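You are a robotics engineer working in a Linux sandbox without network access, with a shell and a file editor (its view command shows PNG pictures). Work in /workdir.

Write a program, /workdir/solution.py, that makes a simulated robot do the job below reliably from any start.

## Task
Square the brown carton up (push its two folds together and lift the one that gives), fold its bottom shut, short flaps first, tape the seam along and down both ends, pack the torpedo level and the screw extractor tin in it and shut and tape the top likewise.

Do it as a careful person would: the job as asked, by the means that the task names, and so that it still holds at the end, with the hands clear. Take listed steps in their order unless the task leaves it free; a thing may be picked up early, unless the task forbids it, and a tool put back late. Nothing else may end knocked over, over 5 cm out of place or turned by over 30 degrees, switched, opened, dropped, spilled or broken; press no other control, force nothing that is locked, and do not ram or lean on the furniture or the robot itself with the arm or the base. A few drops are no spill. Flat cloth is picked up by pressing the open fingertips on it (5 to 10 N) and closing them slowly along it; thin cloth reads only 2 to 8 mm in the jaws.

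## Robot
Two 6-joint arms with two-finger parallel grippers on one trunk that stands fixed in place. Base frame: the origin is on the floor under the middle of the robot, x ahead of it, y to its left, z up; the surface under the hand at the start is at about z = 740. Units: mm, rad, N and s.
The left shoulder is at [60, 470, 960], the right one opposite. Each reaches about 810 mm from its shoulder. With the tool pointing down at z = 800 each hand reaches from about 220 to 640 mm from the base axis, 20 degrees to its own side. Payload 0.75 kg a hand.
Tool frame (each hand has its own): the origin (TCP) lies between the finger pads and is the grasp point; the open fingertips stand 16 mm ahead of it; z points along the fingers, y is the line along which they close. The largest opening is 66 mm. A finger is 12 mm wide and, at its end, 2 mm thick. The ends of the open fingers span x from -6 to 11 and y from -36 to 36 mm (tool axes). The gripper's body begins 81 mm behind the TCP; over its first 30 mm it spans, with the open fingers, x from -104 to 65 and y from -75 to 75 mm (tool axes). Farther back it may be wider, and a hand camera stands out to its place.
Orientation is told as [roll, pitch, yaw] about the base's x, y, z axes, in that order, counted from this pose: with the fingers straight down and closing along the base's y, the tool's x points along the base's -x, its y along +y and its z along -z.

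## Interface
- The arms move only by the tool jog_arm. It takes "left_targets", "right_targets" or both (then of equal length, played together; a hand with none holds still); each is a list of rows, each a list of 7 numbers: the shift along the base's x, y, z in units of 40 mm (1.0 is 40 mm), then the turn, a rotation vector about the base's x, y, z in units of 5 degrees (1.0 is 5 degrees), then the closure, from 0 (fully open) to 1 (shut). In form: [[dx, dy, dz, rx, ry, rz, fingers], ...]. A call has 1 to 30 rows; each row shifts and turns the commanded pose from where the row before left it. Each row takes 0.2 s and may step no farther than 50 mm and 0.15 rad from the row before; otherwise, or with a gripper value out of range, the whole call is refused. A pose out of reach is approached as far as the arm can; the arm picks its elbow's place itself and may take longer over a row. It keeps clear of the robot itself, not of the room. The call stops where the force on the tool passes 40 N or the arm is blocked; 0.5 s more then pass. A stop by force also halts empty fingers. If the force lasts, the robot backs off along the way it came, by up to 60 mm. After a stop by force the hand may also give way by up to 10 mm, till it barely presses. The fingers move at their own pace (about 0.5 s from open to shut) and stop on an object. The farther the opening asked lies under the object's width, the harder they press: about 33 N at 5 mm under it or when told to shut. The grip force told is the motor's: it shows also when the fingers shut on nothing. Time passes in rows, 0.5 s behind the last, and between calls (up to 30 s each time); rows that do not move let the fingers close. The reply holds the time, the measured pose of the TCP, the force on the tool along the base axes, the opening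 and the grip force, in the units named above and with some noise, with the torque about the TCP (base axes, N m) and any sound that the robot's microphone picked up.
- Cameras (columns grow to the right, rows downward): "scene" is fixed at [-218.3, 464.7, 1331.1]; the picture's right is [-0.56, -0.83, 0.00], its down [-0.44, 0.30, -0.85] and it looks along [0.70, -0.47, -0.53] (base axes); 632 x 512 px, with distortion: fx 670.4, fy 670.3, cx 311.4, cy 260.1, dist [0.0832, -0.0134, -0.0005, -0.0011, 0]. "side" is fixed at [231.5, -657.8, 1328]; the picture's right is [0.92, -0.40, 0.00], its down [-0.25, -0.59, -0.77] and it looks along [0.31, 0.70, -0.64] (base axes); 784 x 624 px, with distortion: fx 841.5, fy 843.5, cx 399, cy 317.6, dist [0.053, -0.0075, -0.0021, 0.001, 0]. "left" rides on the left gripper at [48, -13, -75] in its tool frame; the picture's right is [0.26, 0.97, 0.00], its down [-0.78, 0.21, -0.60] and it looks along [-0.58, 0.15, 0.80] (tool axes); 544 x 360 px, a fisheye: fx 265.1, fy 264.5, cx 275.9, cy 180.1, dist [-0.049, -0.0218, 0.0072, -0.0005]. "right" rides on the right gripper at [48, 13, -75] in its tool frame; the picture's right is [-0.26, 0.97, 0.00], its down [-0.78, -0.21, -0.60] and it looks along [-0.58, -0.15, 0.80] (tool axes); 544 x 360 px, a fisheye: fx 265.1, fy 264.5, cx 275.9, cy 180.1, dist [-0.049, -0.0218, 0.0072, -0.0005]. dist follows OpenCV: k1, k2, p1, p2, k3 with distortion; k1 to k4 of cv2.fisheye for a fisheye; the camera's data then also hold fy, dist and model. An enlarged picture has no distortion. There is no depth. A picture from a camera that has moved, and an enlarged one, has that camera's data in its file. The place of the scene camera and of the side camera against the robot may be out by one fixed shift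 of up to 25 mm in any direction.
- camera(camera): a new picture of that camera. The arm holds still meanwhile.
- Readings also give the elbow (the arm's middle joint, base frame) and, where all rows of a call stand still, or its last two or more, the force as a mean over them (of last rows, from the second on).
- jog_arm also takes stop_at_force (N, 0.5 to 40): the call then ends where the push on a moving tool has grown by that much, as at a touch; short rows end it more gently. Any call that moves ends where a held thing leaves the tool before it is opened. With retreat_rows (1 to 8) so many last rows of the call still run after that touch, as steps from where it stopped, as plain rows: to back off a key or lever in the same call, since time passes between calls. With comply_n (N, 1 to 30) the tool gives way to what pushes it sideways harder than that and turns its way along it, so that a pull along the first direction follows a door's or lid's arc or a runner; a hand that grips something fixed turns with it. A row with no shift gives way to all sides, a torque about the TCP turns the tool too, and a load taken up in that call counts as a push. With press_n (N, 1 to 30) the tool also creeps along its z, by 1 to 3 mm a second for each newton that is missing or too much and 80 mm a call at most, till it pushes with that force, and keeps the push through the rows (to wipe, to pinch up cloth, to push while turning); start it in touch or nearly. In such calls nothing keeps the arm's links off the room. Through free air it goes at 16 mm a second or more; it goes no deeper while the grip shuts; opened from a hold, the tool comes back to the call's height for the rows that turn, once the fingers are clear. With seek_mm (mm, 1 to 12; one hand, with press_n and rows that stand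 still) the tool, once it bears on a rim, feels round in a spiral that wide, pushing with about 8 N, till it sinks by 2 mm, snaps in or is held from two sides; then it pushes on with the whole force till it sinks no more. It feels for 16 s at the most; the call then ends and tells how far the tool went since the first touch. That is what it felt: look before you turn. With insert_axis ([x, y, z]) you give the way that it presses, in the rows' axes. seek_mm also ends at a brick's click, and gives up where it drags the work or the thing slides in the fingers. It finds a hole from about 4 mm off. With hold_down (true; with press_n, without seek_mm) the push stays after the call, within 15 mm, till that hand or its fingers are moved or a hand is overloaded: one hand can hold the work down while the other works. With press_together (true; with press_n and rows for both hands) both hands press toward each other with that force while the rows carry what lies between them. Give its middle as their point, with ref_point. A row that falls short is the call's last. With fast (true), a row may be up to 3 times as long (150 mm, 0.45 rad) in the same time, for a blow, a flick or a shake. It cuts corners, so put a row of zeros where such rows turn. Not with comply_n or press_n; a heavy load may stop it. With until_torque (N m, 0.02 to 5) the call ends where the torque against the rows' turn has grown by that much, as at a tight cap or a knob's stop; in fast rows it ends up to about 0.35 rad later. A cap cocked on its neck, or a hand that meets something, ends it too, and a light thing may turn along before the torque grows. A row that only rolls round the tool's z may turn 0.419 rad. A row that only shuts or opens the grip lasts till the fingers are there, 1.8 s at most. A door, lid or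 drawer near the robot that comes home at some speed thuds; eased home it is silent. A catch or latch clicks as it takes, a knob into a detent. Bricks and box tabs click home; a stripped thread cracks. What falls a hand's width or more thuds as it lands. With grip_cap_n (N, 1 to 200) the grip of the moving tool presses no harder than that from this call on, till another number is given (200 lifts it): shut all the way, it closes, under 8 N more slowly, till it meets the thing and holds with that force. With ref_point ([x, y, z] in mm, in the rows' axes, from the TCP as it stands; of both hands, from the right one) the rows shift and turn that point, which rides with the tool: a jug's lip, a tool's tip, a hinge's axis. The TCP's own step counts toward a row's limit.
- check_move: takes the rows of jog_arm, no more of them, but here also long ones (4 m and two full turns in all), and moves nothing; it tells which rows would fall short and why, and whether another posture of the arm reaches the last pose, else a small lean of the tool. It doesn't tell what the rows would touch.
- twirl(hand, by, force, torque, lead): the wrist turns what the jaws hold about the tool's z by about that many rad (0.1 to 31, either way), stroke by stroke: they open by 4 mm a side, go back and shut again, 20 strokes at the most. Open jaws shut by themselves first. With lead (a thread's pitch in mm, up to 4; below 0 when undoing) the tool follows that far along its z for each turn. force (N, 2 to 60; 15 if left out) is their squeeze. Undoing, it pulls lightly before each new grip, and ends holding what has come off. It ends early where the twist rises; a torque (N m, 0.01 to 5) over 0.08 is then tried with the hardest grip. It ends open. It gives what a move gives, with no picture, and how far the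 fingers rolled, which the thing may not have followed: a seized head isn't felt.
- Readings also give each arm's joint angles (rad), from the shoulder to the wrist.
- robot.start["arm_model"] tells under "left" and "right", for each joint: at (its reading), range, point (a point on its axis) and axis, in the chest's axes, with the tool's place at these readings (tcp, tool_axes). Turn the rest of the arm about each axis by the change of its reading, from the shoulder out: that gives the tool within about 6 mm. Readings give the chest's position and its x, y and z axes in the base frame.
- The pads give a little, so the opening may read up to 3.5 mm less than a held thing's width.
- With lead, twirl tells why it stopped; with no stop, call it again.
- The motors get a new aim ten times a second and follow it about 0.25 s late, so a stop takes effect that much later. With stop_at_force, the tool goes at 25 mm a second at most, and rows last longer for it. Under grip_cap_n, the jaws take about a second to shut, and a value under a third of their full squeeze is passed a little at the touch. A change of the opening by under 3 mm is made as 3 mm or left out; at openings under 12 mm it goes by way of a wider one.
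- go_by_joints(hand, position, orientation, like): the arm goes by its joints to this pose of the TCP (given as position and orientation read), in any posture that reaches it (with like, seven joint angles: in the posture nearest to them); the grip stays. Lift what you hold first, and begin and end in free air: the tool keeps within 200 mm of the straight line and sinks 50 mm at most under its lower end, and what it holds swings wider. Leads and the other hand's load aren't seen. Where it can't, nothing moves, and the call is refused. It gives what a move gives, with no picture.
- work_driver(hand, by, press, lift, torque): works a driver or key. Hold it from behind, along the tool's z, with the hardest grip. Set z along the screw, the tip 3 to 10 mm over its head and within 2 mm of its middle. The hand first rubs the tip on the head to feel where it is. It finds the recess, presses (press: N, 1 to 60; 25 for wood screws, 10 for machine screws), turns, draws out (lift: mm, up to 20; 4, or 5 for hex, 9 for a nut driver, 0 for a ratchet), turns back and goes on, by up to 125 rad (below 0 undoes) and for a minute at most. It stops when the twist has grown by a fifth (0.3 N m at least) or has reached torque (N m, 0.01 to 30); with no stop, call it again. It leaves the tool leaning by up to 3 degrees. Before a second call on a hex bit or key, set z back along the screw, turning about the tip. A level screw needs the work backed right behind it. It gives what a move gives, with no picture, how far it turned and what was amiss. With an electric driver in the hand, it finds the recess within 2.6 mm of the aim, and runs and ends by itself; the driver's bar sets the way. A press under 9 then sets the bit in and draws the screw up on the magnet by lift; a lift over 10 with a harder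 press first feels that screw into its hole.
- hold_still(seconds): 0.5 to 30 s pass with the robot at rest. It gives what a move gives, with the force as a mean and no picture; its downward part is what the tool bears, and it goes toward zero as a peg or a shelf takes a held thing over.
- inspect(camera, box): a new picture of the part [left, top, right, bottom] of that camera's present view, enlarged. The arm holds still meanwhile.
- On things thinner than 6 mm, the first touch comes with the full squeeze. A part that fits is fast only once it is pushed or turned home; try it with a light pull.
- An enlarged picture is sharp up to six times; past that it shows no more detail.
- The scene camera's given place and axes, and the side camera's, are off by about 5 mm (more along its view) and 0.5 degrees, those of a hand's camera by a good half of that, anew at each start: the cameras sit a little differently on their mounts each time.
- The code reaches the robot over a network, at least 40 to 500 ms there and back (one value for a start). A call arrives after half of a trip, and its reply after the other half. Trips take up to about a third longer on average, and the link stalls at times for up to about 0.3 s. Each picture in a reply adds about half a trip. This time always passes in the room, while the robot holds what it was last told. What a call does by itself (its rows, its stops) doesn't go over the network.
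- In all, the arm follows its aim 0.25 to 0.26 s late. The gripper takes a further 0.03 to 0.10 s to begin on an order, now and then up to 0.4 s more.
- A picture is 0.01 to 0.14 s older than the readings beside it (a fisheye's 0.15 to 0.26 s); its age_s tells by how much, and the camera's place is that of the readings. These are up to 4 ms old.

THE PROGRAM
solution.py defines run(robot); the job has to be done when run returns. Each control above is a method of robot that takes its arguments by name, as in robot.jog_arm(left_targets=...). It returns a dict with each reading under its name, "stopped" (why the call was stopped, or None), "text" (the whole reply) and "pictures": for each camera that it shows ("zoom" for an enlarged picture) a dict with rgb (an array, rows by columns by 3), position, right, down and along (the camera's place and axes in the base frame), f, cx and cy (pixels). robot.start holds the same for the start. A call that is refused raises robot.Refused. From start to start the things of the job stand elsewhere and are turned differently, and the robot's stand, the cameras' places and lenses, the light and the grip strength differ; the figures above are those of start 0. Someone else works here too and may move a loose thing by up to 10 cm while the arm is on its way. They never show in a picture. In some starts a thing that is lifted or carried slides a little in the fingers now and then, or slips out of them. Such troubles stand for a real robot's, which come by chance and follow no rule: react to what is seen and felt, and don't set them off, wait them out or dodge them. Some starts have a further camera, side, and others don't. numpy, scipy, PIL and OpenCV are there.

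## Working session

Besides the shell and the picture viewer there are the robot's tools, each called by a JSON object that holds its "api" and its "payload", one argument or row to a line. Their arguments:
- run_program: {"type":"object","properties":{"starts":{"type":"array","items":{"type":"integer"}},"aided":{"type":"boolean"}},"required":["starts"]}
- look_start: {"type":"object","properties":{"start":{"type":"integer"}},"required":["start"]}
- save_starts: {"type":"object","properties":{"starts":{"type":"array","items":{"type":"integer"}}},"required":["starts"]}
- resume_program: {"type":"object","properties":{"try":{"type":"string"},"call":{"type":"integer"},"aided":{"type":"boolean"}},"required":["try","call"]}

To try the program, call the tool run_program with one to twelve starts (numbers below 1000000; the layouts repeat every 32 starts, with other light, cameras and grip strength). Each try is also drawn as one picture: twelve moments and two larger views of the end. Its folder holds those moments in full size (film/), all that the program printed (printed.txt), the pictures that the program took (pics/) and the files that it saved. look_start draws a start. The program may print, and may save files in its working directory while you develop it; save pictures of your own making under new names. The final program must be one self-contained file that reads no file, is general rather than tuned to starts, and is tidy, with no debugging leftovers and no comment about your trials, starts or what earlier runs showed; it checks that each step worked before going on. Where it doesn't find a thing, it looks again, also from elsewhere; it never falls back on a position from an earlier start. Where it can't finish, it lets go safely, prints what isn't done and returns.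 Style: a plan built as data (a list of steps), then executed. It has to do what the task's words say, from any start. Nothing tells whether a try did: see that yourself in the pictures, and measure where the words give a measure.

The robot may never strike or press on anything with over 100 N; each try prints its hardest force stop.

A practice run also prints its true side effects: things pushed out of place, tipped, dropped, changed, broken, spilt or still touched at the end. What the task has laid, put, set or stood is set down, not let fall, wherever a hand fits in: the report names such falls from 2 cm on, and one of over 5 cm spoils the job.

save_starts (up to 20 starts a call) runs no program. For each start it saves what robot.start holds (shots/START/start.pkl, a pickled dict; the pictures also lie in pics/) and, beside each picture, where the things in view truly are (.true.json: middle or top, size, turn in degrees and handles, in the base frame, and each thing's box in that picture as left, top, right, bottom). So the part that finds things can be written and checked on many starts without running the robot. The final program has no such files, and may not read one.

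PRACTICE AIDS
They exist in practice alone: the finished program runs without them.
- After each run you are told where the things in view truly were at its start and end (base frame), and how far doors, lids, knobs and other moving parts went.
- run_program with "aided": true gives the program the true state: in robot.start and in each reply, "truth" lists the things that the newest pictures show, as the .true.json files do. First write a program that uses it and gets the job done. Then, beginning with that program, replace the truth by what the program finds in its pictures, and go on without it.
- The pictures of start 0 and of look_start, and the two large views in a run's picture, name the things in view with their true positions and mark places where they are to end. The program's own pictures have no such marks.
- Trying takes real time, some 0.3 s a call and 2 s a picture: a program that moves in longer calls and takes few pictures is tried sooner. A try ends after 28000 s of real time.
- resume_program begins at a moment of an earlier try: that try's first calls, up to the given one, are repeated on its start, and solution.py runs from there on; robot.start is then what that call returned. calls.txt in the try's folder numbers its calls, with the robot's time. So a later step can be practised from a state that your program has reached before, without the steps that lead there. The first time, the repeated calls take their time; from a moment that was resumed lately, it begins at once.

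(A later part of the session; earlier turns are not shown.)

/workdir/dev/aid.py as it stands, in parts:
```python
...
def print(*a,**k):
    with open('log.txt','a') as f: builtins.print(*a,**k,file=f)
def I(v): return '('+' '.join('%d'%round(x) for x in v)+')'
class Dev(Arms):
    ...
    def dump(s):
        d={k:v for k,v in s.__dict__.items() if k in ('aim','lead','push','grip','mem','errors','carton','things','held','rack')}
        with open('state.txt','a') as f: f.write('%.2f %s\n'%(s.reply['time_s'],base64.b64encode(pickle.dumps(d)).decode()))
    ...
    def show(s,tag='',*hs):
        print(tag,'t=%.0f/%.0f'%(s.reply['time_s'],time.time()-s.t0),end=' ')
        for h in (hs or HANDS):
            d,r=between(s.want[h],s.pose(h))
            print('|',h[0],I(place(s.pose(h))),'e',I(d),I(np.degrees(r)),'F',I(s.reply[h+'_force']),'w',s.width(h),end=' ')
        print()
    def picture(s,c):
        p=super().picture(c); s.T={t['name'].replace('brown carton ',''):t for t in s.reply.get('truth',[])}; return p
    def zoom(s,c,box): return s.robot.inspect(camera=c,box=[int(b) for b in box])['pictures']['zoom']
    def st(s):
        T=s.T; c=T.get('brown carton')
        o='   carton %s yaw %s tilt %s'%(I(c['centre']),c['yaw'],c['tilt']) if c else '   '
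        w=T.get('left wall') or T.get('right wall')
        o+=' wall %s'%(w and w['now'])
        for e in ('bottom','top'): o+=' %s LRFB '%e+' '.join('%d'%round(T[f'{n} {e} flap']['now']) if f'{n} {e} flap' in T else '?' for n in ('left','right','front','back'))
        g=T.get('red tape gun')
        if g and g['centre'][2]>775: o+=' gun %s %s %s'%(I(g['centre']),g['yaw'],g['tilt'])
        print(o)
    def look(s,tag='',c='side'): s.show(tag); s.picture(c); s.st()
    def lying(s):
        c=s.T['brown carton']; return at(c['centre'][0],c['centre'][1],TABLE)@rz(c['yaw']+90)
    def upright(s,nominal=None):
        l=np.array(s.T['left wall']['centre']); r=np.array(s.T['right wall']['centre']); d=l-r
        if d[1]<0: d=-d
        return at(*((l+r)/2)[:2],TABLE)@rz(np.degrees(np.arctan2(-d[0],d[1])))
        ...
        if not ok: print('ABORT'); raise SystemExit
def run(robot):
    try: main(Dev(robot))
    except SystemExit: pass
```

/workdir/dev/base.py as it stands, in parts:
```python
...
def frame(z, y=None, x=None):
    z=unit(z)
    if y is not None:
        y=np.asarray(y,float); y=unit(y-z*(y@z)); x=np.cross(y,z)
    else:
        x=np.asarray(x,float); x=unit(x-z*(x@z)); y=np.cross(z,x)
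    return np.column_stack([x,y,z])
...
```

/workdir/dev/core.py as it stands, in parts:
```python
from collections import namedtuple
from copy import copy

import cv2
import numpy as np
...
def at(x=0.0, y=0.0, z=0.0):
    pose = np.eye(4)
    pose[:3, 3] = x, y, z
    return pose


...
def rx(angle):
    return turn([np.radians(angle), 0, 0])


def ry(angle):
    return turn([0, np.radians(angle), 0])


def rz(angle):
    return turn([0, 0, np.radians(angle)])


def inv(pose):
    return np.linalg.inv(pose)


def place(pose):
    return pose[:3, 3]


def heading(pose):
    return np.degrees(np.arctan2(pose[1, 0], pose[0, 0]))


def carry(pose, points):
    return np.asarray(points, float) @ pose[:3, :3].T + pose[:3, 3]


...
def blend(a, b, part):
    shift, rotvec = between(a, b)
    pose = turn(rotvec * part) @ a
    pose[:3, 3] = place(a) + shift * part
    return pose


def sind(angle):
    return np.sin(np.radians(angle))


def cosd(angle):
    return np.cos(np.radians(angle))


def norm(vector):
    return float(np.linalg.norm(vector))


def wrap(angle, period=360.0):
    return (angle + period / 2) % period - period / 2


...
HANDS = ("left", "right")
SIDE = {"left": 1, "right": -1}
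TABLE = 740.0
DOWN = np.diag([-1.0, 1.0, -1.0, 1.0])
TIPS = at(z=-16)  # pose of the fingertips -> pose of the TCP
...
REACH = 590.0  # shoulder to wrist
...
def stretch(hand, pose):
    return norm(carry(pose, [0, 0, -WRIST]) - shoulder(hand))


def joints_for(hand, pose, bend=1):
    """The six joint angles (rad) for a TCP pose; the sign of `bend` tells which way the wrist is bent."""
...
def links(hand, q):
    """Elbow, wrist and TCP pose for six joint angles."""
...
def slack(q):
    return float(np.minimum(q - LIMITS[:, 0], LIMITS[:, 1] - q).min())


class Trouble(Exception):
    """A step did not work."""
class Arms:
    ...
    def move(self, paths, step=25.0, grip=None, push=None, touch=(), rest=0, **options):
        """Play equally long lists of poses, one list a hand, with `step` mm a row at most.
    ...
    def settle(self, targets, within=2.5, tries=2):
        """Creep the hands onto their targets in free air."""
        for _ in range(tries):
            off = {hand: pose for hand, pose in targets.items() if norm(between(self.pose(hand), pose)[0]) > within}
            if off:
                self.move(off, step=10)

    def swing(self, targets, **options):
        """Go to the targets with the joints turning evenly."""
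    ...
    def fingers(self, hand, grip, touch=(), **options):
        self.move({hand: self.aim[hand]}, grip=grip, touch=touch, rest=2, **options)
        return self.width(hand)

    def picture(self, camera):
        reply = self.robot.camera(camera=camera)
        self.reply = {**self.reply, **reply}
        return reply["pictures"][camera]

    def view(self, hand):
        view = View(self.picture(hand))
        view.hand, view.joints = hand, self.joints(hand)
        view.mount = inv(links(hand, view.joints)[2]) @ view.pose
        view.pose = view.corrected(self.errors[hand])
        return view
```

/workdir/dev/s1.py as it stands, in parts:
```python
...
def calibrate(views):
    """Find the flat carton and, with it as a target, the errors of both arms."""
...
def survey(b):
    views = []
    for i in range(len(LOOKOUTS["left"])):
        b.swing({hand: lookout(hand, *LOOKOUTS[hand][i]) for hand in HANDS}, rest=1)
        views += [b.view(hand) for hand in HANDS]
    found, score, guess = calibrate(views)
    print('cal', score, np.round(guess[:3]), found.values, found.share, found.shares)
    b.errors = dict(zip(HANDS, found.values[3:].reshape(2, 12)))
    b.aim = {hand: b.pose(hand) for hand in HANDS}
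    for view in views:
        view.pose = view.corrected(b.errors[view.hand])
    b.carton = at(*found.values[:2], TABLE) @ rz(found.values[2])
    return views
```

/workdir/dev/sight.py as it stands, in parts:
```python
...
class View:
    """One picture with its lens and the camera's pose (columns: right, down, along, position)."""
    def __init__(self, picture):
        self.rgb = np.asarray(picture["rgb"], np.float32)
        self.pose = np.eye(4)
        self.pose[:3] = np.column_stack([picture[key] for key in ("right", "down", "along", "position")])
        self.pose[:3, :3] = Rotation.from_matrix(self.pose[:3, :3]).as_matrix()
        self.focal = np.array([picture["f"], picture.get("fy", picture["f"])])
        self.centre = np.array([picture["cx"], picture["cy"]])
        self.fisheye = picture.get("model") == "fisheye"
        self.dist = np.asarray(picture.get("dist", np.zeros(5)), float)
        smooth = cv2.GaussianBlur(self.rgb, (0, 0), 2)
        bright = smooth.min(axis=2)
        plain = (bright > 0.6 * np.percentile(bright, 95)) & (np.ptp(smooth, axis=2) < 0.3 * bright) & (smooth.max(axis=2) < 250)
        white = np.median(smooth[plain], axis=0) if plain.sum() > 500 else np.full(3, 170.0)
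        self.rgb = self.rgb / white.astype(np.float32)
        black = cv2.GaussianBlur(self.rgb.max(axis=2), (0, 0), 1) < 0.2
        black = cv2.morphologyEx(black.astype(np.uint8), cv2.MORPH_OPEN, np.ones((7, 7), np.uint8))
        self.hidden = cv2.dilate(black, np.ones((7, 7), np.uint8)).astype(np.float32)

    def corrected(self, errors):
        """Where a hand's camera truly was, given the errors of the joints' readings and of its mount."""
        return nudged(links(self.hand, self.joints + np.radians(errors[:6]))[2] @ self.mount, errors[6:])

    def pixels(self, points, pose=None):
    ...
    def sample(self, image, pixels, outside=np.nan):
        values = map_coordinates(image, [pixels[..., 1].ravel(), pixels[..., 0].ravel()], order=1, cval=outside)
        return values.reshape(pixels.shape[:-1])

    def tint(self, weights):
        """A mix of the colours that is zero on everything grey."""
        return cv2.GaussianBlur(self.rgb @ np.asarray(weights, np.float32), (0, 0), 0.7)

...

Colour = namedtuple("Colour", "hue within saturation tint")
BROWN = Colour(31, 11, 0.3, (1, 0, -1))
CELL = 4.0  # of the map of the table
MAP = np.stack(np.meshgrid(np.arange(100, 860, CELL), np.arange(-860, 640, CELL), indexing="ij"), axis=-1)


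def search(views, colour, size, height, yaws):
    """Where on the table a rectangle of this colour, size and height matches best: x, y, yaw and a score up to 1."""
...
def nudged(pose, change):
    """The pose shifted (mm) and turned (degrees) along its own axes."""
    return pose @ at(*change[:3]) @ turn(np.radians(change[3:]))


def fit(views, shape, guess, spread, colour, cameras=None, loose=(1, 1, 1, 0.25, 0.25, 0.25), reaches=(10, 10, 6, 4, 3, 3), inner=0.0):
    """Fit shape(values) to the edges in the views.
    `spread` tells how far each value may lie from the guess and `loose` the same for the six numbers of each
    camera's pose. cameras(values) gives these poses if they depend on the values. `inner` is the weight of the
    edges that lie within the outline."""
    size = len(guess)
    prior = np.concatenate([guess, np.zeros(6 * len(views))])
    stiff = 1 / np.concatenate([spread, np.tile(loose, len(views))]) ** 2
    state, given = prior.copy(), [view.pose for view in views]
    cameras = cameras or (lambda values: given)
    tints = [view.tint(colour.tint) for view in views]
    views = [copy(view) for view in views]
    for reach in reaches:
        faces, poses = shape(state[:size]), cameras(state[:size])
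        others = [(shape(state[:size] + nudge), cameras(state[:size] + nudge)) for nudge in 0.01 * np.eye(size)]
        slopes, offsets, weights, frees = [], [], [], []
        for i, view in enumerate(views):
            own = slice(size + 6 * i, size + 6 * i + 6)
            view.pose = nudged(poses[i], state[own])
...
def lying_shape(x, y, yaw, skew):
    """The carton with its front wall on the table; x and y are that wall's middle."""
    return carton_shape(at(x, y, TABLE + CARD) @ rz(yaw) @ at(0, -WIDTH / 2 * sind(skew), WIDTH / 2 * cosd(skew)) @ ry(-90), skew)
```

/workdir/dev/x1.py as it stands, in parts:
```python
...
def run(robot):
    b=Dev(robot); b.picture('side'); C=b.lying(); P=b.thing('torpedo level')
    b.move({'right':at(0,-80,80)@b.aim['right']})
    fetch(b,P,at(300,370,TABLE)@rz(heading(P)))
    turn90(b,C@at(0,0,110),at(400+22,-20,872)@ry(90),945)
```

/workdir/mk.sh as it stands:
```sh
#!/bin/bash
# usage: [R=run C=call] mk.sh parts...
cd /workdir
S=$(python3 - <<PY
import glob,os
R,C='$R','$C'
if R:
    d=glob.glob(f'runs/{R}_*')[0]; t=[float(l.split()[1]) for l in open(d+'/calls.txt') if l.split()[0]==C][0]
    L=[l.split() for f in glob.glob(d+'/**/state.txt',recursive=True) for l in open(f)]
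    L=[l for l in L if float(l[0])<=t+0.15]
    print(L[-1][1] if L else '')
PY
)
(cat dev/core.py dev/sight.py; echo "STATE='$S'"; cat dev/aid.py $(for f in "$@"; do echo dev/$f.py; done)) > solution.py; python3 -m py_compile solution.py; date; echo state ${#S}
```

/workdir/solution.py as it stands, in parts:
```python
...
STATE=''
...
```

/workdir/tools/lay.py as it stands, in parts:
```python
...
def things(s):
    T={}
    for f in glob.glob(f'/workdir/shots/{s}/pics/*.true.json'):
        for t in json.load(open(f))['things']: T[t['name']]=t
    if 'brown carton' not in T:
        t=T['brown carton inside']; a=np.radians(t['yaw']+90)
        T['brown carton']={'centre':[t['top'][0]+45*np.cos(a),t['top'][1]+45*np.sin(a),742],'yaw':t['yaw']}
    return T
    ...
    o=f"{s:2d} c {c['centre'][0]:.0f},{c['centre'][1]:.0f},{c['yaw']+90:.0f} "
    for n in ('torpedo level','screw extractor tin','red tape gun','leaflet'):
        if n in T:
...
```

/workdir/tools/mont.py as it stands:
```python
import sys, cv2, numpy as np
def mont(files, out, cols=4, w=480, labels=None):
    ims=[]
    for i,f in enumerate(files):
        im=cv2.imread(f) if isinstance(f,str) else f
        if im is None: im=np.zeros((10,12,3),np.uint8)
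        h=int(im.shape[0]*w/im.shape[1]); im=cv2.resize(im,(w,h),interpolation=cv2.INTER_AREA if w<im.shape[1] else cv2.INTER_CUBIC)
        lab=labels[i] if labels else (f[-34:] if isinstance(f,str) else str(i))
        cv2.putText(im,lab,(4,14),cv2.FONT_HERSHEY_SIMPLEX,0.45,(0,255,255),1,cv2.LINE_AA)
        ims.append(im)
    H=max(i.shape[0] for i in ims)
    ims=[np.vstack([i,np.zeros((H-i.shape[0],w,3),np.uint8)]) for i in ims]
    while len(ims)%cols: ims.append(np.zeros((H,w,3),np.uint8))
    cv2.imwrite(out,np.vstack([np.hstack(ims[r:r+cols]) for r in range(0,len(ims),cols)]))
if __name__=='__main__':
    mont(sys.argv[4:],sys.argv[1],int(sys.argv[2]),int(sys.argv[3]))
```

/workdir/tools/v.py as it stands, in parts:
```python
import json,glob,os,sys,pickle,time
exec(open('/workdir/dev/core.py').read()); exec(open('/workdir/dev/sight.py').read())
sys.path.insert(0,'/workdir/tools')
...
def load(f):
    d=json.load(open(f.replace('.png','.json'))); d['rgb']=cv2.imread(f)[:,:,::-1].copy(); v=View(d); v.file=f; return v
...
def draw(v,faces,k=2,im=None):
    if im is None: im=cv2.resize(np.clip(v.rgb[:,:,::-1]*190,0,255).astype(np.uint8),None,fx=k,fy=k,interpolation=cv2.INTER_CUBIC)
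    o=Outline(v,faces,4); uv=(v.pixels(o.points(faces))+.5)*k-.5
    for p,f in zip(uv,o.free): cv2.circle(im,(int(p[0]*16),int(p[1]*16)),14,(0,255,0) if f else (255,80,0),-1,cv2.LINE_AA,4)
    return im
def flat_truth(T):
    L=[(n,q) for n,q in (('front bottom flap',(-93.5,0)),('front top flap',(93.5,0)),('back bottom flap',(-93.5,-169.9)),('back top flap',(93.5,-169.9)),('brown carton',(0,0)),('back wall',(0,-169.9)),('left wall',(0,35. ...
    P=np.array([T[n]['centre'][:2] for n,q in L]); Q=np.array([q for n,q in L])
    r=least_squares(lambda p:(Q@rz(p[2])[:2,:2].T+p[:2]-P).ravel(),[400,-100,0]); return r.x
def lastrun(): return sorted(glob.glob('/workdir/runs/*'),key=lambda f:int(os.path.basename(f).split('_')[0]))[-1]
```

```bash
cd /workdir && python3 - <<'E'
s=open('dev/sight.py').read()
s=s.replace("black = cv2.GaussianBlur(self.rgb.max(axis=2), (0, 0), 1) < 0.2\n","smooth = cv2.GaussianBlur(self.rgb, (0, 0), 1)\n        black = (smooth.max(axis=2) < 0.2) & (np.ptp(smooth, axis=2) < 0.07)\n")
s=s.replace('''BROWN = Colour(31, 11, 0.3, (1, 0, -1))
''','''BROWN = Colour(31, 11, 0.3, (1, 0, -1))
YELLOW = Colour(48, 9, 0.55, (-0.6, 1.6, -1))
BLUE = Colour(222, 25, 0.35, (-1, 0, 1))
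RED = Colour(0, 13, 0.5, (1, 0, -1))
''')
s+='''

def prism(ring, low, high):
    """The faces of an upright prism over a convex ring of an even number of corners."""
    floor, roof = (np.column_stack([ring, np.full(len(ring), z)]) for z in (low, high))
    faces = [[floor[i - 1], floor[i], roof[i], roof[i - 1]] for i in range(len(ring))]
    for i in range(len(ring) // 2 - 1):
        corners = [i, i + 1, -i - 2, -i - 1]
        faces += [roof[corners], floor[corners[::-1]]]
    return np.array(faces)


def oblong(length, width, cut=0.0):
    corners = np.array([[1, 1], [-1, 1], [-1, -1], [1, -1]]) * [length / 2, width / 2]
    if not cut:
        return corners
    return np.array([corner + cut * (other - corner) / norm(other - corner)
                     for i, corner in enumerate(corners) for other in (corners[i - 1], corners[i - 3])])


def disc(radius):
    return radius * np.column_stack([cosd(np.arange(0, 360, 22.5)), sind(np.arange(0, 360, 22.5))])
'''
open('dev/sight.py','w').write(s)
E
cat > /tmp/m.py <<'E'
exec(open('/workdir/tools/v.py').read()); exec(open('/workdir/dev/s1.py').read())
DATA={}
for s in (19,7,12):
    D=pickle.load(open(glob.glob(f'runs/048_start{s}/**/cal.pkl',recursive=True)[0],'rb')); p=flat_truth(D['T']); V=[]
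    for d in D['data']:
        v=View(d['pic']); v.hand,v.joints=d['hand'],d['q']; v.mount=inv(links(v.hand,v.joints)[2])@v.pose; V.append(v)
    r,sc,g=calibrate(V[::2]); E=at(*r.values[:2])@rz(r.values[2])@inv(at(*p[:2])@rz(p[2]))
    for v in V: v.pose=v.corrected(r.values[3:].reshape(2,12)[HANDS.index(v.hand)])
    DATA[s]=(V,{n:E@at(*D['T'][n]['centre'][:2],TABLE)@rz(D['T'][n]['yaw']) for n in ('torpedo level','screw extractor tin','red tape gun')})
pickle.dump({s:([v.__dict__ for v in V],T) for s,(V,T) in DATA.items()},open('/tmp/items.pkl','wb'))
E
python3 /tmp/m.py; cat > /tmp/n.py <<'E'
exec(open('/workdir/tools/v.py').read())
DATA=pickle.load(open('/tmp/items.pkl','rb'))
def mk(d): v=View.__new__(View); v.__dict__=d; return v
def level(a=159,b=100,h=37,e=14,w=22): return carry(rx(90),prism(np.array([[a/2,0],[a/2,e],[b/2,h],[-b/2,h],[-a/2,e],[-a/2,0]]),-w/2,w/2))
def tin(a=110,b=52,h=30,c=5): return prism(oblong(a,b,c),0,h)
def gun(u=-230.5,v=32,l=129,t=22,w=16,ru=-104.5,rv=59,r=54,rw=24): return carry(at(141.5,-50.5,29),np.concatenate([prism(oblong(l,t)+[u,v],-w,w),prism(disc(r)+[ru,rv],-rw,rw)]))
ims=[]
for n,f,g,col,size,hh in (('torpedo level',level,[159,100,37,14,22],YELLOW,(150,26),18),('screw extractor tin',tin,[110,52,30,5],BLUE,(110,52),20),('red tape gun',gun,[-230.5,32,129,22,16,-104.5,59,54,24],RED,(130,30),35)):
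    for s,(V,T) in DATA.items():
        V=[mk(d) for d in V]; P=T[n]; V=[v for v in V if norm(v.pixels(place(P))-v.centre)<190 and norm(place(P)-place(v.pose))<520 and v.sample(v.hidden,v.pixels(place(P)+[0,0,20])[None],1)[0]<.5]
        if not V: continue
        print(n,s,len(V),'search',np.round(search(V,col,size,hh,range(0,180,6)),2),place(P)[:2],round(heading(P)%180))
        r=fit(V,lambda x:carry(P@at(x[0],x[1])@rz(x[2]),f(*x[3:])),[0,0,0]+g,[3,3,1]+[6]*len(g),col); print('   ',r.values,round(r.share,2))
        x=r.values; F=carry(P@at(x[0],x[1])@rz(x[2]),f(*x[3:])); V.sort(key=lambda v:norm(place(P)-place(v.pose)))
        for v in V[:2]:
            c=v.pixels(place(P)+[0,0,20]).astype(int); im=cv2.copyMakeBorder(draw(v,F,3),300,300,300,300,0); ims.append(im[c[1]*3:c[1]*3+600,c[0]*3:c[0]*3+600])
mont(ims,'view/a.png',6,300)
E
python3 /tmp/n.py
```

```text
torpedo level 19 1 search [340.   168.    42.     0.64] [347.76 152.72] 37
    [ -0.52  -1.86   0.06 158.2  101.08  37.62  12.88  15.96] 0.72
torpedo level 7 2 search [468.   144.   168.     0.58] [458.09 129.47] 167
    [  0.52   4.05   0.19 158.33 100.62  37.53  12.75  17.9 ] 0.89
screw extractor tin 12 1 search [616.   112.    18.     0.72] [632.09 118.12] 16
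    [  0.65   2.97  -0.02 107.37  48.78  28.47   2.31] 0.95
red tape gun 12 1 search [ 456.   -596.     18.      0.66] [ 531.37 -548.02] 16
    [   0.76    0.18    0.07 -228.69   32.1   129.18   21.29   13.95 -103.29   59.62   54.38   24.17] 0.95
```

View /workdir/view/a.png

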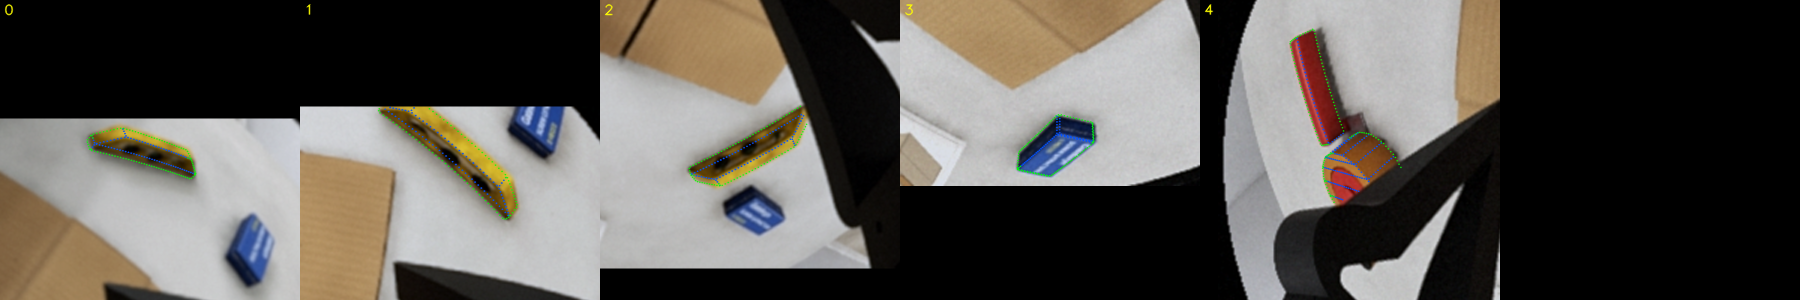

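```bash
cd /workdir && python3 - <<'E'
s=open('dev/sight.py').read()
s=s.replace('''"hue within saturation tint")''','''"hue within saturation mix most")''')
s=s.replace("0.3, (1, 0, -1))","0.3, (1, 0, -1), 1.0)").replace("(-0.6, 1.6, -1))","(-0.6, 1.6, -1), 0.25)").replace("(-1, 0, 1))","(-1, 0, 1), 0.2)").replace("0.5, (1, 0, -1))","0.5, (1, 0, -1), 0.5)")
s=s.replace("def tint(self, weights):","def tint(self, colour):").replace("return cv2.GaussianBlur(self.rgb @ np.asarray(weights, np.float32), (0, 0), 0.7)","mix = cv2.GaussianBlur(self.rgb @ np.asarray(colour.mix, np.float32), (0, 0), 0.7)\n        return colour.most * np.tanh(mix / colour.most)").replace("view.tint(colour.tint)","view.tint(colour)")
s+='''

# `mark` is the length, width, height and place of the plain patch of colour by which a thing is first found.
Thing = namedtuple("Thing", "name colour shape mark length width")
LEVEL = Thing("torpedo level", YELLOW, carry(rx(90), prism([[79.5, 0], [79.5, 13], [50, 37], [-50, 37], [-79.5, 13], [-79.5, 0]], -11, 11)),
              (150, 30, 20, at()), 159, 22)
TIN = Thing("screw extractor tin", BLUE, prism(oblong(110, 52, 4), 0, 30), (110, 56, 20, at()), 110, 52)
# The gun's frame lies in its roller: x points from the handle to the roller, y to the side with the roll, z along the roller.
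GUN_PARTS = np.concatenate([prism(oblong(129, 22) + [-229.5, 32], -14, 14), prism(disc(54.5) + [-104, 59.3], -24, 24)])
GUN = Thing("tape gun", RED, carry(at(z=29), GUN_PARTS), (130, 30, 35, at(229.5, -32)), 0, 22)


def find(views, thing):
    """The pose on the table of a thing, or None if the views don't show it."""
    length, width, height, offset = thing.mark
    x, y, yaw, score = search(views, thing.colour, (length, width), height, range(-90, 90, 6))
    if score < 0.25:
        return None
    rough = at(x, y, TABLE) @ rz(yaw) @ offset
    found = fit(views, lambda values: carry(nudged(rough, [values[0], values[1], 0, 0, 0, values[2]]), thing.shape),
                np.zeros(3), [20, 20, 10], thing.colour, reaches=(20, 14, 9, 6, 4, 3, 3))
    if found.share < 0.5 or found.count < 15:
        return None
    return rough @ at(*found.values[:2]) @ rz(found.values[2])
'''
open('dev/sight.py','w').write(s)
s=open('dev/s1.py').read()
s=s.replace("    return views\n","    b.things = {thing.name: find(views, thing) for thing in (LEVEL, TIN, GUN)}\n    return views\n")
open('dev/s1.py','w').write(s)
E
cat > dev/s2.py <<'E'


# ---------------------------------------------------------------- loose things

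WORK = at(400, -20, TABLE)
CLEAR_Y = 190.0  # the carton and the hands need the table up to here
HAND_CORNERS = np.array([[-104, 0, -81], [65, 0, -81], [0, 75, -81], [0, -75, -81]])
HOME = {hand: at(380, SIDE[hand] * 330, 1040) @ DOWN for hand in HANDS}


def comfortable(hand, pose, bend=1):
    q = joints_for(hand, pose, bend)
    return stretch(hand, pose) < REACH - 4 and slack(q) > 0.15 and abs(q[4]) > 0.25


def grasps(pose):
    """Grasps of a thing at this pose, in its frame, that the left hand reaches; the most upright ones first."""
    options = sorted(product((0, 180), range(-40, 41, 5), (0, -7, 7, -14, 14, -21, 21), (0, -25, 25)),
                     key=lambda o: abs(o[1]) + 4 * abs(o[2]) + 0.7 * abs(o[3]) + abs(wrap(heading(pose) + o[0] + 25)) / 100)
    for half_turn, tilt, cant, along in options:
        grasp = rz(half_turn) @ at(along, 0, 24 + abs(cant) / 3) @ rx(cant) @ ry(tilt) @ DOWN
        if carry(grasp, HAND_CORNERS)[:, 2].min() > 15 and comfortable("left", pose @ grasp):
            yield grasp


def spine(thing, pose):
    return carry(pose, np.linspace([-thing.length / 2, 0, 0], [thing.length / 2, 0, 0], 9))


def handy(b, thing, pose):
    """Whether a thing at this pose is out of the carton's way and can be taken from straight above."""
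    other = TIN if thing is LEVEL else LEVEL
    gap = np.linalg.norm(spine(thing, pose)[:, None] - spine(other, b.things[other.name]), axis=2).min() - (thing.width + other.width) / 2
    return (spine(thing, pose)[:, 1].min() - thing.width / 2 > CLEAR_Y and gap > 28
            and stretch("left", pose @ at(z=24) @ DOWN) < REACH - 15)


def take(b, thing):
    """Grip a thing with the left hand; gives the grasp in the thing's frame."""
    hand = "left"
    for _ in range(6):
        pose = b.things[thing.name]
        grasp = next(grasps(pose))
        b.swing({hand: at(z=40) @ pose @ grasp @ at(z=-90)}, grip=0, rest=1)
        seen = find([b.view(hand)], thing)
        b.check(thing, seen)
        if seen is None:
            raise Trouble("lost")
        b.things[thing.name] = seen = seen @ rz(180 * (abs(wrap(heading(seen) - heading(pose))) > 90))
        if norm(place(seen) - place(pose)) > 15:
            continue
        b.move({hand: at(z=20) @ seen @ grasp @ at(z=-30)}, grip=1 - min(thing.width + 26, 66) / 66)
        b.settle({hand: at(z=20) @ seen @ grasp @ at(z=-30)})
        b.move({hand: seen @ grasp}, step=10)
        width = b.fingers(hand, 1)
        b.show('grip', hand)
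        if abs(width - thing.width) < 7:
            return grasp
        b.fingers(hand, 0)
        b.move({hand: at(z=100) @ b.aim[hand]})
    raise Trouble("no grip")


def park(b):
    hand = "left"
    spots = [at(x, y, TABLE) for y in (240, 310) for x in range(340, 541, 20)]
    for thing in sorted((LEVEL, TIN), key=lambda thing: -b.things[thing.name][1, 3]):
        if handy(b, thing, b.things[thing.name]):
            continue
        grasp = take(b, thing)
        pose = b.things[thing.name]
        order = spots if thing is LEVEL else sorted(spots, key=lambda spot: (spot[1, 3], -spot[0, 3]))
        goals = [spot @ rz(turned) for spot in order if handy(b, thing, spot) for turned in sorted((0, 180), key=lambda a: abs(wrap(a - heading(pose))))]
        goal = next(goal for goal in goals if all(comfortable(hand, blend(pose, goal, part) @ grasp) for part in (0.25, 0.5, 0.75, 1)))
        b.move({hand: [at(z=45) @ pose @ grasp, at(z=45) @ goal @ grasp]})
        b.move({hand: goal @ grasp}, step=10)
        b.show('set', hand)
        b.fingers(hand, 1 - min(thing.width + 26, 66) / 66)
        b.move({hand: at(z=110) @ b.aim[hand]}, grip=0)
        b.things[thing.name] = goal


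# ---------------------------------------------------------------- squaring


def flat_carton(b, views):
    x, y, yaw, score = search(views, BROWN, (274, 410), 10, range(-48, 49, 3))
    guess = [*carry(at(x, y) @ rz(yaw), [0, 85, 0])[:2], yaw]
    found = fit(views, lambda values: lying_shape(*values, 88), guess, [40, 40, 10], BROWN, reaches=(20, 14, 9, 6, 4, 3, 3))
    b.carton = at(*found.values[:2], TABLE) @ rz(found.values[2])
    b.check('flat', found)


def slide_flat(b):
    """Slide the flat carton to the work place with the fingertips."""
    hand, spot = "right", at(0, -95, 12) @ DOWN @ TIPS
    for _ in range(4):
        b.swing({hand: at(-20, 0, 200) @ b.carton @ spot, "left": HOME["left"]}, grip=0, rest=1)
        flat_carton(b, [b.view(hand)])
        if norm(place(b.carton) - place(WORK)) < 20 and abs(heading(b.carton)) < 5:
            return
        b.move({hand: at(z=25) @ b.carton @ spot})
        b.move({hand: [b.carton @ spot] * 3}, step=10, push={hand: [0, 0, -10]})
        b.move({hand: WORK @ spot}, step=15, push={hand: [0, 0, -10]}); b.show('slid', hand)
        b.move({hand: at(z=40) @ b.aim[hand]}, step=15)
        b.carton = WORK
    raise Trouble("no slide")


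def square(b):
    flat = b.carton

    def stop(y, z):
        return flat @ at(0, y, z) @ rx(-30) @ DOWN @ TIPS

    def fold(angle, radius, z=2):
        return flat @ at(0, -120 - radius * cosd(angle), z + radius * sind(angle)) @ rx(12) @ rz(90) @ DOWN @ TIPS

    b.swing({"left": stop(135, 60), "right": fold(0, 190, 60)}, grip={"left": 1, "right": 0})
    b.settle({"left": stop(135, 60), "right": fold(0, 190, 60)})
    b.move({"left": stop(135, -3), "right": fold(0, 190)}, step=12, touch=HANDS)
    b.move({"left": stop(121, -3), "right": fold(0, 158)}, step=5, touch=HANDS); b.look('pushed')
    b.move({"right": [fold(angle, 158) for angle in range(0, 41, 5)]}, step=10, touch=HANDS); b.look('40')
    b.move({"right": [fold(angle, 158) for angle in range(45, 71, 5)]}, step=10, touch=HANDS); b.look('70')
    b.move({"right": [fold(angle, 158) for angle in range(75, 91, 5)]}, step=10, touch=HANDS); b.look('90')
    b.move({"left": [stop(140, 15), stop(230, 130), stop(280, 230)]}, step=15)
    b.move({"right": [fold(angle, 158) for angle in range(95, 126, 5)]}, step=10, touch=HANDS); b.look('125')
    b.move({"right": [fold(angle, 162) for angle in range(120, 79, -10)] + [fold(65, 200), fold(65, 280)]}, step=12); b.look('off')
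E
python3 - <<'E'
s=open('/workdir/dev/core.py').read().replace('from copy import copy\n','from copy import copy\nfrom itertools import product\n'); open('/workdir/dev/core.py','w').write(s)
s=open('/workdir/dev/aid.py').read()
s=s.replace("def run(robot):","""    def check(s,what,got):
        T=s.T; E=getattr(s,'mem',np.eye(4))
        if isinstance(what,Thing):
            t=T.get(what.name) or T.get('red '+what.name)
            if got is None or t is None: print('  check',what.name,got is not None,t is not None); return
            P=E@at(*t['centre'][:2],TABLE)@rz(t['yaw'])@(at(141.5,-50.5) if what is GUN else at()); D=inv(P)@got
            print('  check',what.name,I(place(got)[:2]),'err',I(place(D)[:2]),'%.1f'%wrap(heading(D),180))
        else:
            o='  check %s %s share %.2f n %d'%(what,I(got.values),got.share,got.count)
            if what=='flat' and 'back wall' in T: p=flat_truth(T); P=E@at(*p[:2])@rz(p[2]); o+=' true %s %.0f'%(I(place(P)[:2]),heading(P))
            elif 'left wall' in T and 'right wall' in T: P=E@(s.lying() if what=='lying' and 'brown carton' in T else s.upright()); o+=' true %s %.0f'%(I(place(P)[:2]),heading(P))
            print(o); s.st()
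"""+open('/workdir/tools/v.py').read().split('    return im\n')[1].split('def lastrun')[0]+"def run(robot):")
s=s.replace("for t in s.reply.get('truth',[])}; return p","for t in s.reply.get('truth',[])}; s.__dict__.setdefault('ALL',{}).update(s.T); return p")
s=s.replace("    def look(s,tag='',c='side'): s.show(tag); s.picture(c); s.st()","    def look(s,tag='',c='side'): s.show(tag); s.picture(c if c in s.cams else 'scene'); s.st()\n    cams=('side','scene','left','right')")
s=s.replace("    try: main(Dev(robot))\n    except SystemExit: pass","    b=Dev(robot)\n    if not STATE: b.cams=b.mem_cams=list(robot.start['pictures'])\n    try: main(b)\n    except SystemExit: pass\n    except Trouble as e: print('TROUBLE',e)")
s=s.replace("('aim','lead','push','grip','mem',","('cams','aim','lead','push','grip','mem',")
open('/workdir/dev/aid.py','w').write(s)
E
cat > dev/m.py <<'E'
def begin(b):
    survey(b); p=flat_truth(b.ALL); b.mem=b.carton@inv(at(*p[:2],TABLE)@rz(p[2])); b.T=b.ALL
    for t in (LEVEL,TIN,GUN): b.check(t,b.things[t.name])
def main(b):
    begin(b); park(b); slide_flat(b); square(b)
E
./mk.sh s1 s2 m
```

```text
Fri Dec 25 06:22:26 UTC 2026
state 0  File "solution.py", line 425
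    values = sum(view.sample(tint, lines + side * along) for side in (-1, 0, 1), 0.2) / 3
                 ^^^^^^^^^^^^^^^^^^^^^^^^^^^^^^^^^^^^^^^^^^^^^^^^^^^^^^^^^^^^^^
SyntaxError: Generator expression must be parenthesized
```

{"api": "run_program", "payload": {
  "starts": [19,24],
  "aided": true
}}

```text
start 19: the program crashed; ended at 0 s after 0 calls; force stops 0; side effects: none; picture: runs/049_start19/film.png
truly, at the start (base frame, mm): brown carton middle [356.0, -142.0, 742.0], turned -91.0 degrees; torpedo level middle [343.0, 150.0, 759.0], turned -143.0 degrees; brown carton inside top [311.0, -141.0, 828.0], turned -91.0 degrees; screw extractor tin middle [520.0, 143.0, 755.0], turned -100.0 degrees; brown carton left wall middle [357.0, -106.0, 749.0], turned to 2.0 degrees (shut 90.0, open 0.0); brown carton left bottom flap middle [267.0, -105.0, 749.0], turned to 0.0 degrees (shut 90.0, open 0.0); brown carton front bottom flap middle [262.0, -140.0, 742.0], turned to 0.0 degrees (shut 90.0, open 0.0); brown carton left top flap middle [447.0, -108.0, 749.0], turned to 0.0 degrees (shut 90.0, open 0.0); brown carton front top flap middle [450.0, -143.0, 742.0], turned to 0.0 degrees (shut 90.0, open 0.0); brown carton back wall middle [353.0, -311.0, 752.0], turned to 178.0 degrees (shut 90.0, open 0.0); brown carton back bottom flap middle [259.0, -310.0, 752.0], turned to 0.0 degrees (shut 90.0, open 0.0); brown carton back top flap middle [447.0, -313.0, 752.0], turned to 0.0 degrees (shut 90.0, open 0.0); brown carton right wall middle [352.0, -347.0, 745.0], turned to 2.0 degrees (shut 90.0, open 0.0); brown carton right bottom flap middle [263.0, -345.0, 745.0], turned to -0.0 degrees (shut 90.0, open 0.0); brown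 carton right top flap middle [442.0, -348.0, 745.0], turned to -0.0 degrees (shut 90.0, open 0.0)
truly, at the end (base frame, mm): brown carton middle [356.0, -142.0, 742.0], turned -91.0 degrees; torpedo level middle [343.0, 150.0, 759.0], turned -143.0 degrees; brown carton inside top [311.0, -141.0, 828.0], turned -91.0 degrees; screw extractor tin middle [520.0, 143.0, 755.0], turned -100.0 degrees; brown carton left wall middle [357.0, -106.0, 749.0], turned to 2.0 degrees (shut 90.0, open 0.0); brown carton left bottom flap middle [267.0, -105.0, 749.0], turned to 0.0 degrees (shut 90.0, open 0.0); brown carton front bottom flap middle [262.0, -140.0, 742.0], turned to 0.0 degrees (shut 90.0, open 0.0); brown carton left top flap middle [447.0, -108.0, 749.0], turned to 0.0 degrees (shut 90.0, open 0.0); brown carton front top flap middle [450.0, -143.0, 742.0], turned to 0.0 degrees (shut 90.0, open 0.0); brown carton back wall middle [353.0, -311.0, 752.0], turned to 178.0 degrees (shut 90.0, open 0.0); brown carton back bottom flap middle [259.0, -310.0, 752.0], turned to 0.0 degrees (shut 90.0, open 0.0); brown carton back top flap middle [447.0, -313.0, 752.0], turned to 0.0 degrees (shut 90.0, open 0.0); brown carton right wall middle [352.0, -347.0, 745.0], turned to 2.0 degrees (shut 90.0, open 0.0); brown carton right bottom flap middle [263.0, -345.0, 745.0], turned to -0.0 degrees (shut 90.0, open 0.0); brown carton right top flap middle [442.0, -348.0, 745.0], turned to -0.0 degrees (shut 90.0, open 0.0)
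truly, parts that move: brown carton left wall turns from 90 (shut) to 0 (open) degrees: 2 at the start, 2 to 2 on the way, 2 at the end; brown carton left bottom flap turns from 90 (shut) to 0 (open) degrees: 0 at the start, 0 to 0 on the way, 0 at the end; brown carton front bottom flap turns from 90 (shut) to 0 (open) degrees: 0 at the start, 0 to 0 on the way, 0 at the end; brown carton left top flap turns from 90 (shut) to 0 (open) degrees: 0 at the start, 0 to 0 on the way, 0 at the end; brown carton front top flap turns from 90 (shut) to 0 (open) degrees: 0 at the start, 0 to 0 on the way, 0 at the end; brown carton back wall turns from 90 (shut) to 0 (open) degrees: 178 at the start, 178 to 178 on the way, 178 at the end; brown carton back bottom flap turns from 90 (shut) to 0 (open) degrees: 0 at the start, 0 to 0 on the way, 0 at the end; brown carton back top flap turns from 90 (shut) to 0 (open) degrees: 0 at the start, 0 to 0 on the way, 0 at the end
Traceback (most recent call last):
  File "solution.py", line 425
    values = sum(view.sample(tint, lines + side * along) for side in (-1, 0, 1), 0.2) / 3
                 ^^^^^^^^^^^^^^^^^^^^^^^^^^^^^^^^^^^^^^^^^^^^^^^^^^^^^^^^^^^^^^
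SyntaxError: Generator expression must be parenthesized

start 24: the program crashed; ended at 0 s after 0 calls; force stops 0; side effects: none; picture: runs/049_start24/film.png
truly, at the start (base frame, mm): brown carton middle [420.0, -165.0, 742.0], turned -90.0 degrees; torpedo level middle [654.0, 104.0, 759.0], turned -88.0 degrees; brown carton inside top [375.0, -165.0, 828.0], turned -90.0 degrees; screw extractor tin middle [353.0, 1.0, 755.0], turned -172.0 degrees; brown carton back wall middle [420.0, -335.0, 752.0], turned to 178.0 degrees (shut 90.0, open 0.0); brown carton back bottom flap middle [326.0, -335.0, 752.0], turned to 0.0 degrees (shut 90.0, open 0.0); brown carton front bottom flap middle [326.0, -165.0, 742.0], turned to 0.0 degrees (shut 90.0, open 0.0); brown carton back top flap middle [514.0, -335.0, 752.0], turned to 0.0 degrees (shut 90.0, open 0.0); brown carton left bottom flap middle [330.0, -130.0, 749.0], turned to 0.0 degrees (shut 90.0, open 0.0); brown carton left wall middle [420.0, -130.0, 749.0], turned to 2.0 degrees (shut 90.0, open 0.0); brown carton front top flap middle [514.0, -165.0, 742.0], turned to 0.0 degrees (shut 90.0, open 0.0); brown carton left top flap middle [510.0, -130.0, 749.0], turned to 0.0 degrees (shut 90.0, open 0.0); red tape gun middle [463.0, -613.0, 769.0], turned 5.0 degrees
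truly, at the end (base frame, mm): brown carton middle [420.0, -165.0, 742.0], turned -90.0 degrees; torpedo level middle [654.0, 104.0, 759.0], turned -88.0 degrees; brown carton inside top [375.0, -165.0, 828.0], turned -90.0 degrees; screw extractor tin middle [353.0, 1.0, 755.0], turned -172.0 degrees; brown carton back wall middle [420.0, -335.0, 752.0], turned to 178.0 degrees (shut 90.0, open 0.0); brown carton back bottom flap middle [326.0, -335.0, 752.0], turned to 0.0 degrees (shut 90.0, open 0.0); brown carton front bottom flap middle [326.0, -165.0, 742.0], turned to 0.0 degrees (shut 90.0, open 0.0); brown carton back top flap middle [514.0, -335.0, 752.0], turned to 0.0 degrees (shut 90.0, open 0.0); brown carton left bottom flap middle [330.0, -130.0, 749.0], turned to 0.0 degrees (shut 90.0, open 0.0); brown carton left wall middle [420.0, -130.0, 749.0], turned to 2.0 degrees (shut 90.0, open 0.0); brown carton front top flap middle [514.0, -165.0, 742.0], turned to 0.0 degrees (shut 90.0, open 0.0); brown carton left top flap middle [510.0, -130.0, 749.0], turned to 0.0 degrees (shut 90.0, open 0.0); red tape gun middle [463.0, -613.0, 769.0], turned 5.0 degrees
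truly, parts that move: brown carton back wall turns from 90 (shut) to 0 (open) degrees: 178 at the start, 178 to 178 on the way, 178 at the end; brown carton back bottom flap turns from 90 (shut) to 0 (open) degrees: 0 at the start, 0 to 0 on the way, 0 at the end; brown carton front bottom flap turns from 90 (shut) to 0 (open) degrees: 0 at the start, 0 to 0 on the way, 0 at the end; brown carton back top flap turns from 90 (shut) to 0 (open) degrees: 0 at the start, 0 to 0 on the way, 0 at the end; brown carton left bottom flap turns from 90 (shut) to 0 (open) degrees: 0 at the start, 0 to 0 on the way, 0 at the end; brown carton left wall turns from 90 (shut) to 0 (open) degrees: 2 at the start, 2 to 2 on the way, 2 at the end; brown carton front top flap turns from 90 (shut) to 0 (open) degrees: 0 at the start, 0 to 0 on the way, 0 at the end; brown carton left top flap turns from 90 (shut) to 0 (open) degrees: 0 at the start, 0 to 0 on the way, 0 at the end
Traceback (most recent call last):
  File "solution.py", line 425
    values = sum(view.sample(tint, lines + side * along) for side in (-1, 0, 1), 0.2) / 3
                 ^^^^^^^^^^^^^^^^^^^^^^^^^^^^^^^^^^^^^^^^^^^^^^^^^^^^^^^^^^^^^^
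SyntaxError: Generator expression must be parenthesized
```

```bash
cd /workdir && cat > logs.sh <<'E'
#!/bin/bash
# logs of all starts of the last call
cd /workdir; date; K=$(ls runs | sort -V | tail -1 | cut -d_ -f1)
for R in runs/${K}_*; do echo "== $R"; cat $R/printed.txt $(find $R -name log.txt) | grep -v "${X:-zzzz}" | grep "${G:-.}" | cut -c1-${W:-190} | tail -${N:-70}; done
E
chmod +x logs.sh; ./logs.sh
```

```text
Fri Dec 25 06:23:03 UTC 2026
== runs/049_start19
Traceback (most recent call last):
  File "solution.py", line 425
    values = sum(view.sample(tint, lines + side * along) for side in (-1, 0, 1), 0.2) / 3
                 ^^^^^^^^^^^^^^^^^^^^^^^^^^^^^^^^^^^^^^^^^^^^^^^^^^^^^^^^^^^^^^
SyntaxError: Generator expression must be parenthesized
== runs/049_start24
Traceback (most recent call last):
  File "solution.py", line 425
    values = sum(view.sample(tint, lines + side * along) for side in (-1, 0, 1), 0.2) / 3
                 ^^^^^^^^^^^^^^^^^^^^^^^^^^^^^^^^^^^^^^^^^^^^^^^^^^^^^^^^^^^^^^
SyntaxError: Generator expression must be parenthesized
```

```bash
cd /workdir && sed -i 's/for side in (-1, 0, 1), 0.2) \/ 3/for side in (-1, 0, 1)) \/ 3/' dev/sight.py && ./mk.sh s1 s2 m && cat > tools/names.py <<'E'
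"""undefined global names in solution.py"""
import symtable,builtins,sys
src=open('/workdir/solution.py').read(); top=symtable.symtable(src,'s','exec'); known={s.get_name() for s in top.get_symbols() if s.is_assigned() or s.is_imported() or s.is_namespace()}|set(dir(builtins))
def walk(t):
    for s in t.get_symbols():
        if s.is_global() and s.is_referenced() and s.get_name() not in known: print('UNDEFINED',s.get_name(),'in',t.get_name())
    for c in t.get_children(): walk(c)
walk(top); exec(src,{})
E
sed -i 's/python3 -m py_compile solution.py/python3 tools\/names.py/' mk.sh && ./mk.sh s1 s2 m && grep -n "Colour(" dev/sight.py
```

```text
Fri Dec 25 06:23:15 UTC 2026
state 0
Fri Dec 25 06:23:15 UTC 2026
state 0
71:BROWN = Colour(31, 11, 0.3, (1, 0, -1), 1.0)
72:YELLOW = Colour(48, 9, 0.55, (-0.6, 1.6, -1), 0.25)
73:BLUE = Colour(222, 25, 0.35, (-1, 0, 1), 0.2)
74:RED = Colour(0, 13, 0.5, (1, 0, -1), 0.5)  File "solution.py", line 433
    before, top, after = (drop[rows, best + k] for k in (-1, 0, 1), 0.2)
                                                                  ^
SyntaxError: invalid syntax
Traceback (most recent call last):
  File "/workdir/tools/names.py", line 3, in <module>
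    src=open('/workdir/solution.py').read(); top=symtable.symtable(src,'s','exec'); known={s.get_name() for s in top.get_symbols() if s.is_assigned() or s.is_imported() or s.is_namespace()}|set(dir(builtins))
                                                 ~~~~~~~~~~~~~~~~~^^^^^^^^^^^^^^^^
  File "s", line 433
    before, top, after = (drop[rows, best + k] for k in (-1, 0, 1), 0.2)
                                                                  ^
SyntaxError: invalid syntax
```

```bash
cd /workdir && sed -i 's/for k in (-1, 0, 1), 0.2)/for k in (-1, 0, 1))/' dev/sight.py && ./mk.sh s1 s2 m && grep -n ", 0.2)" dev/sight.py
```

```text
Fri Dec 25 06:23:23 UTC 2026
state 0
73:BLUE = Colour(222, 25, 0.35, (-1, 0, 1), 0.2)
```

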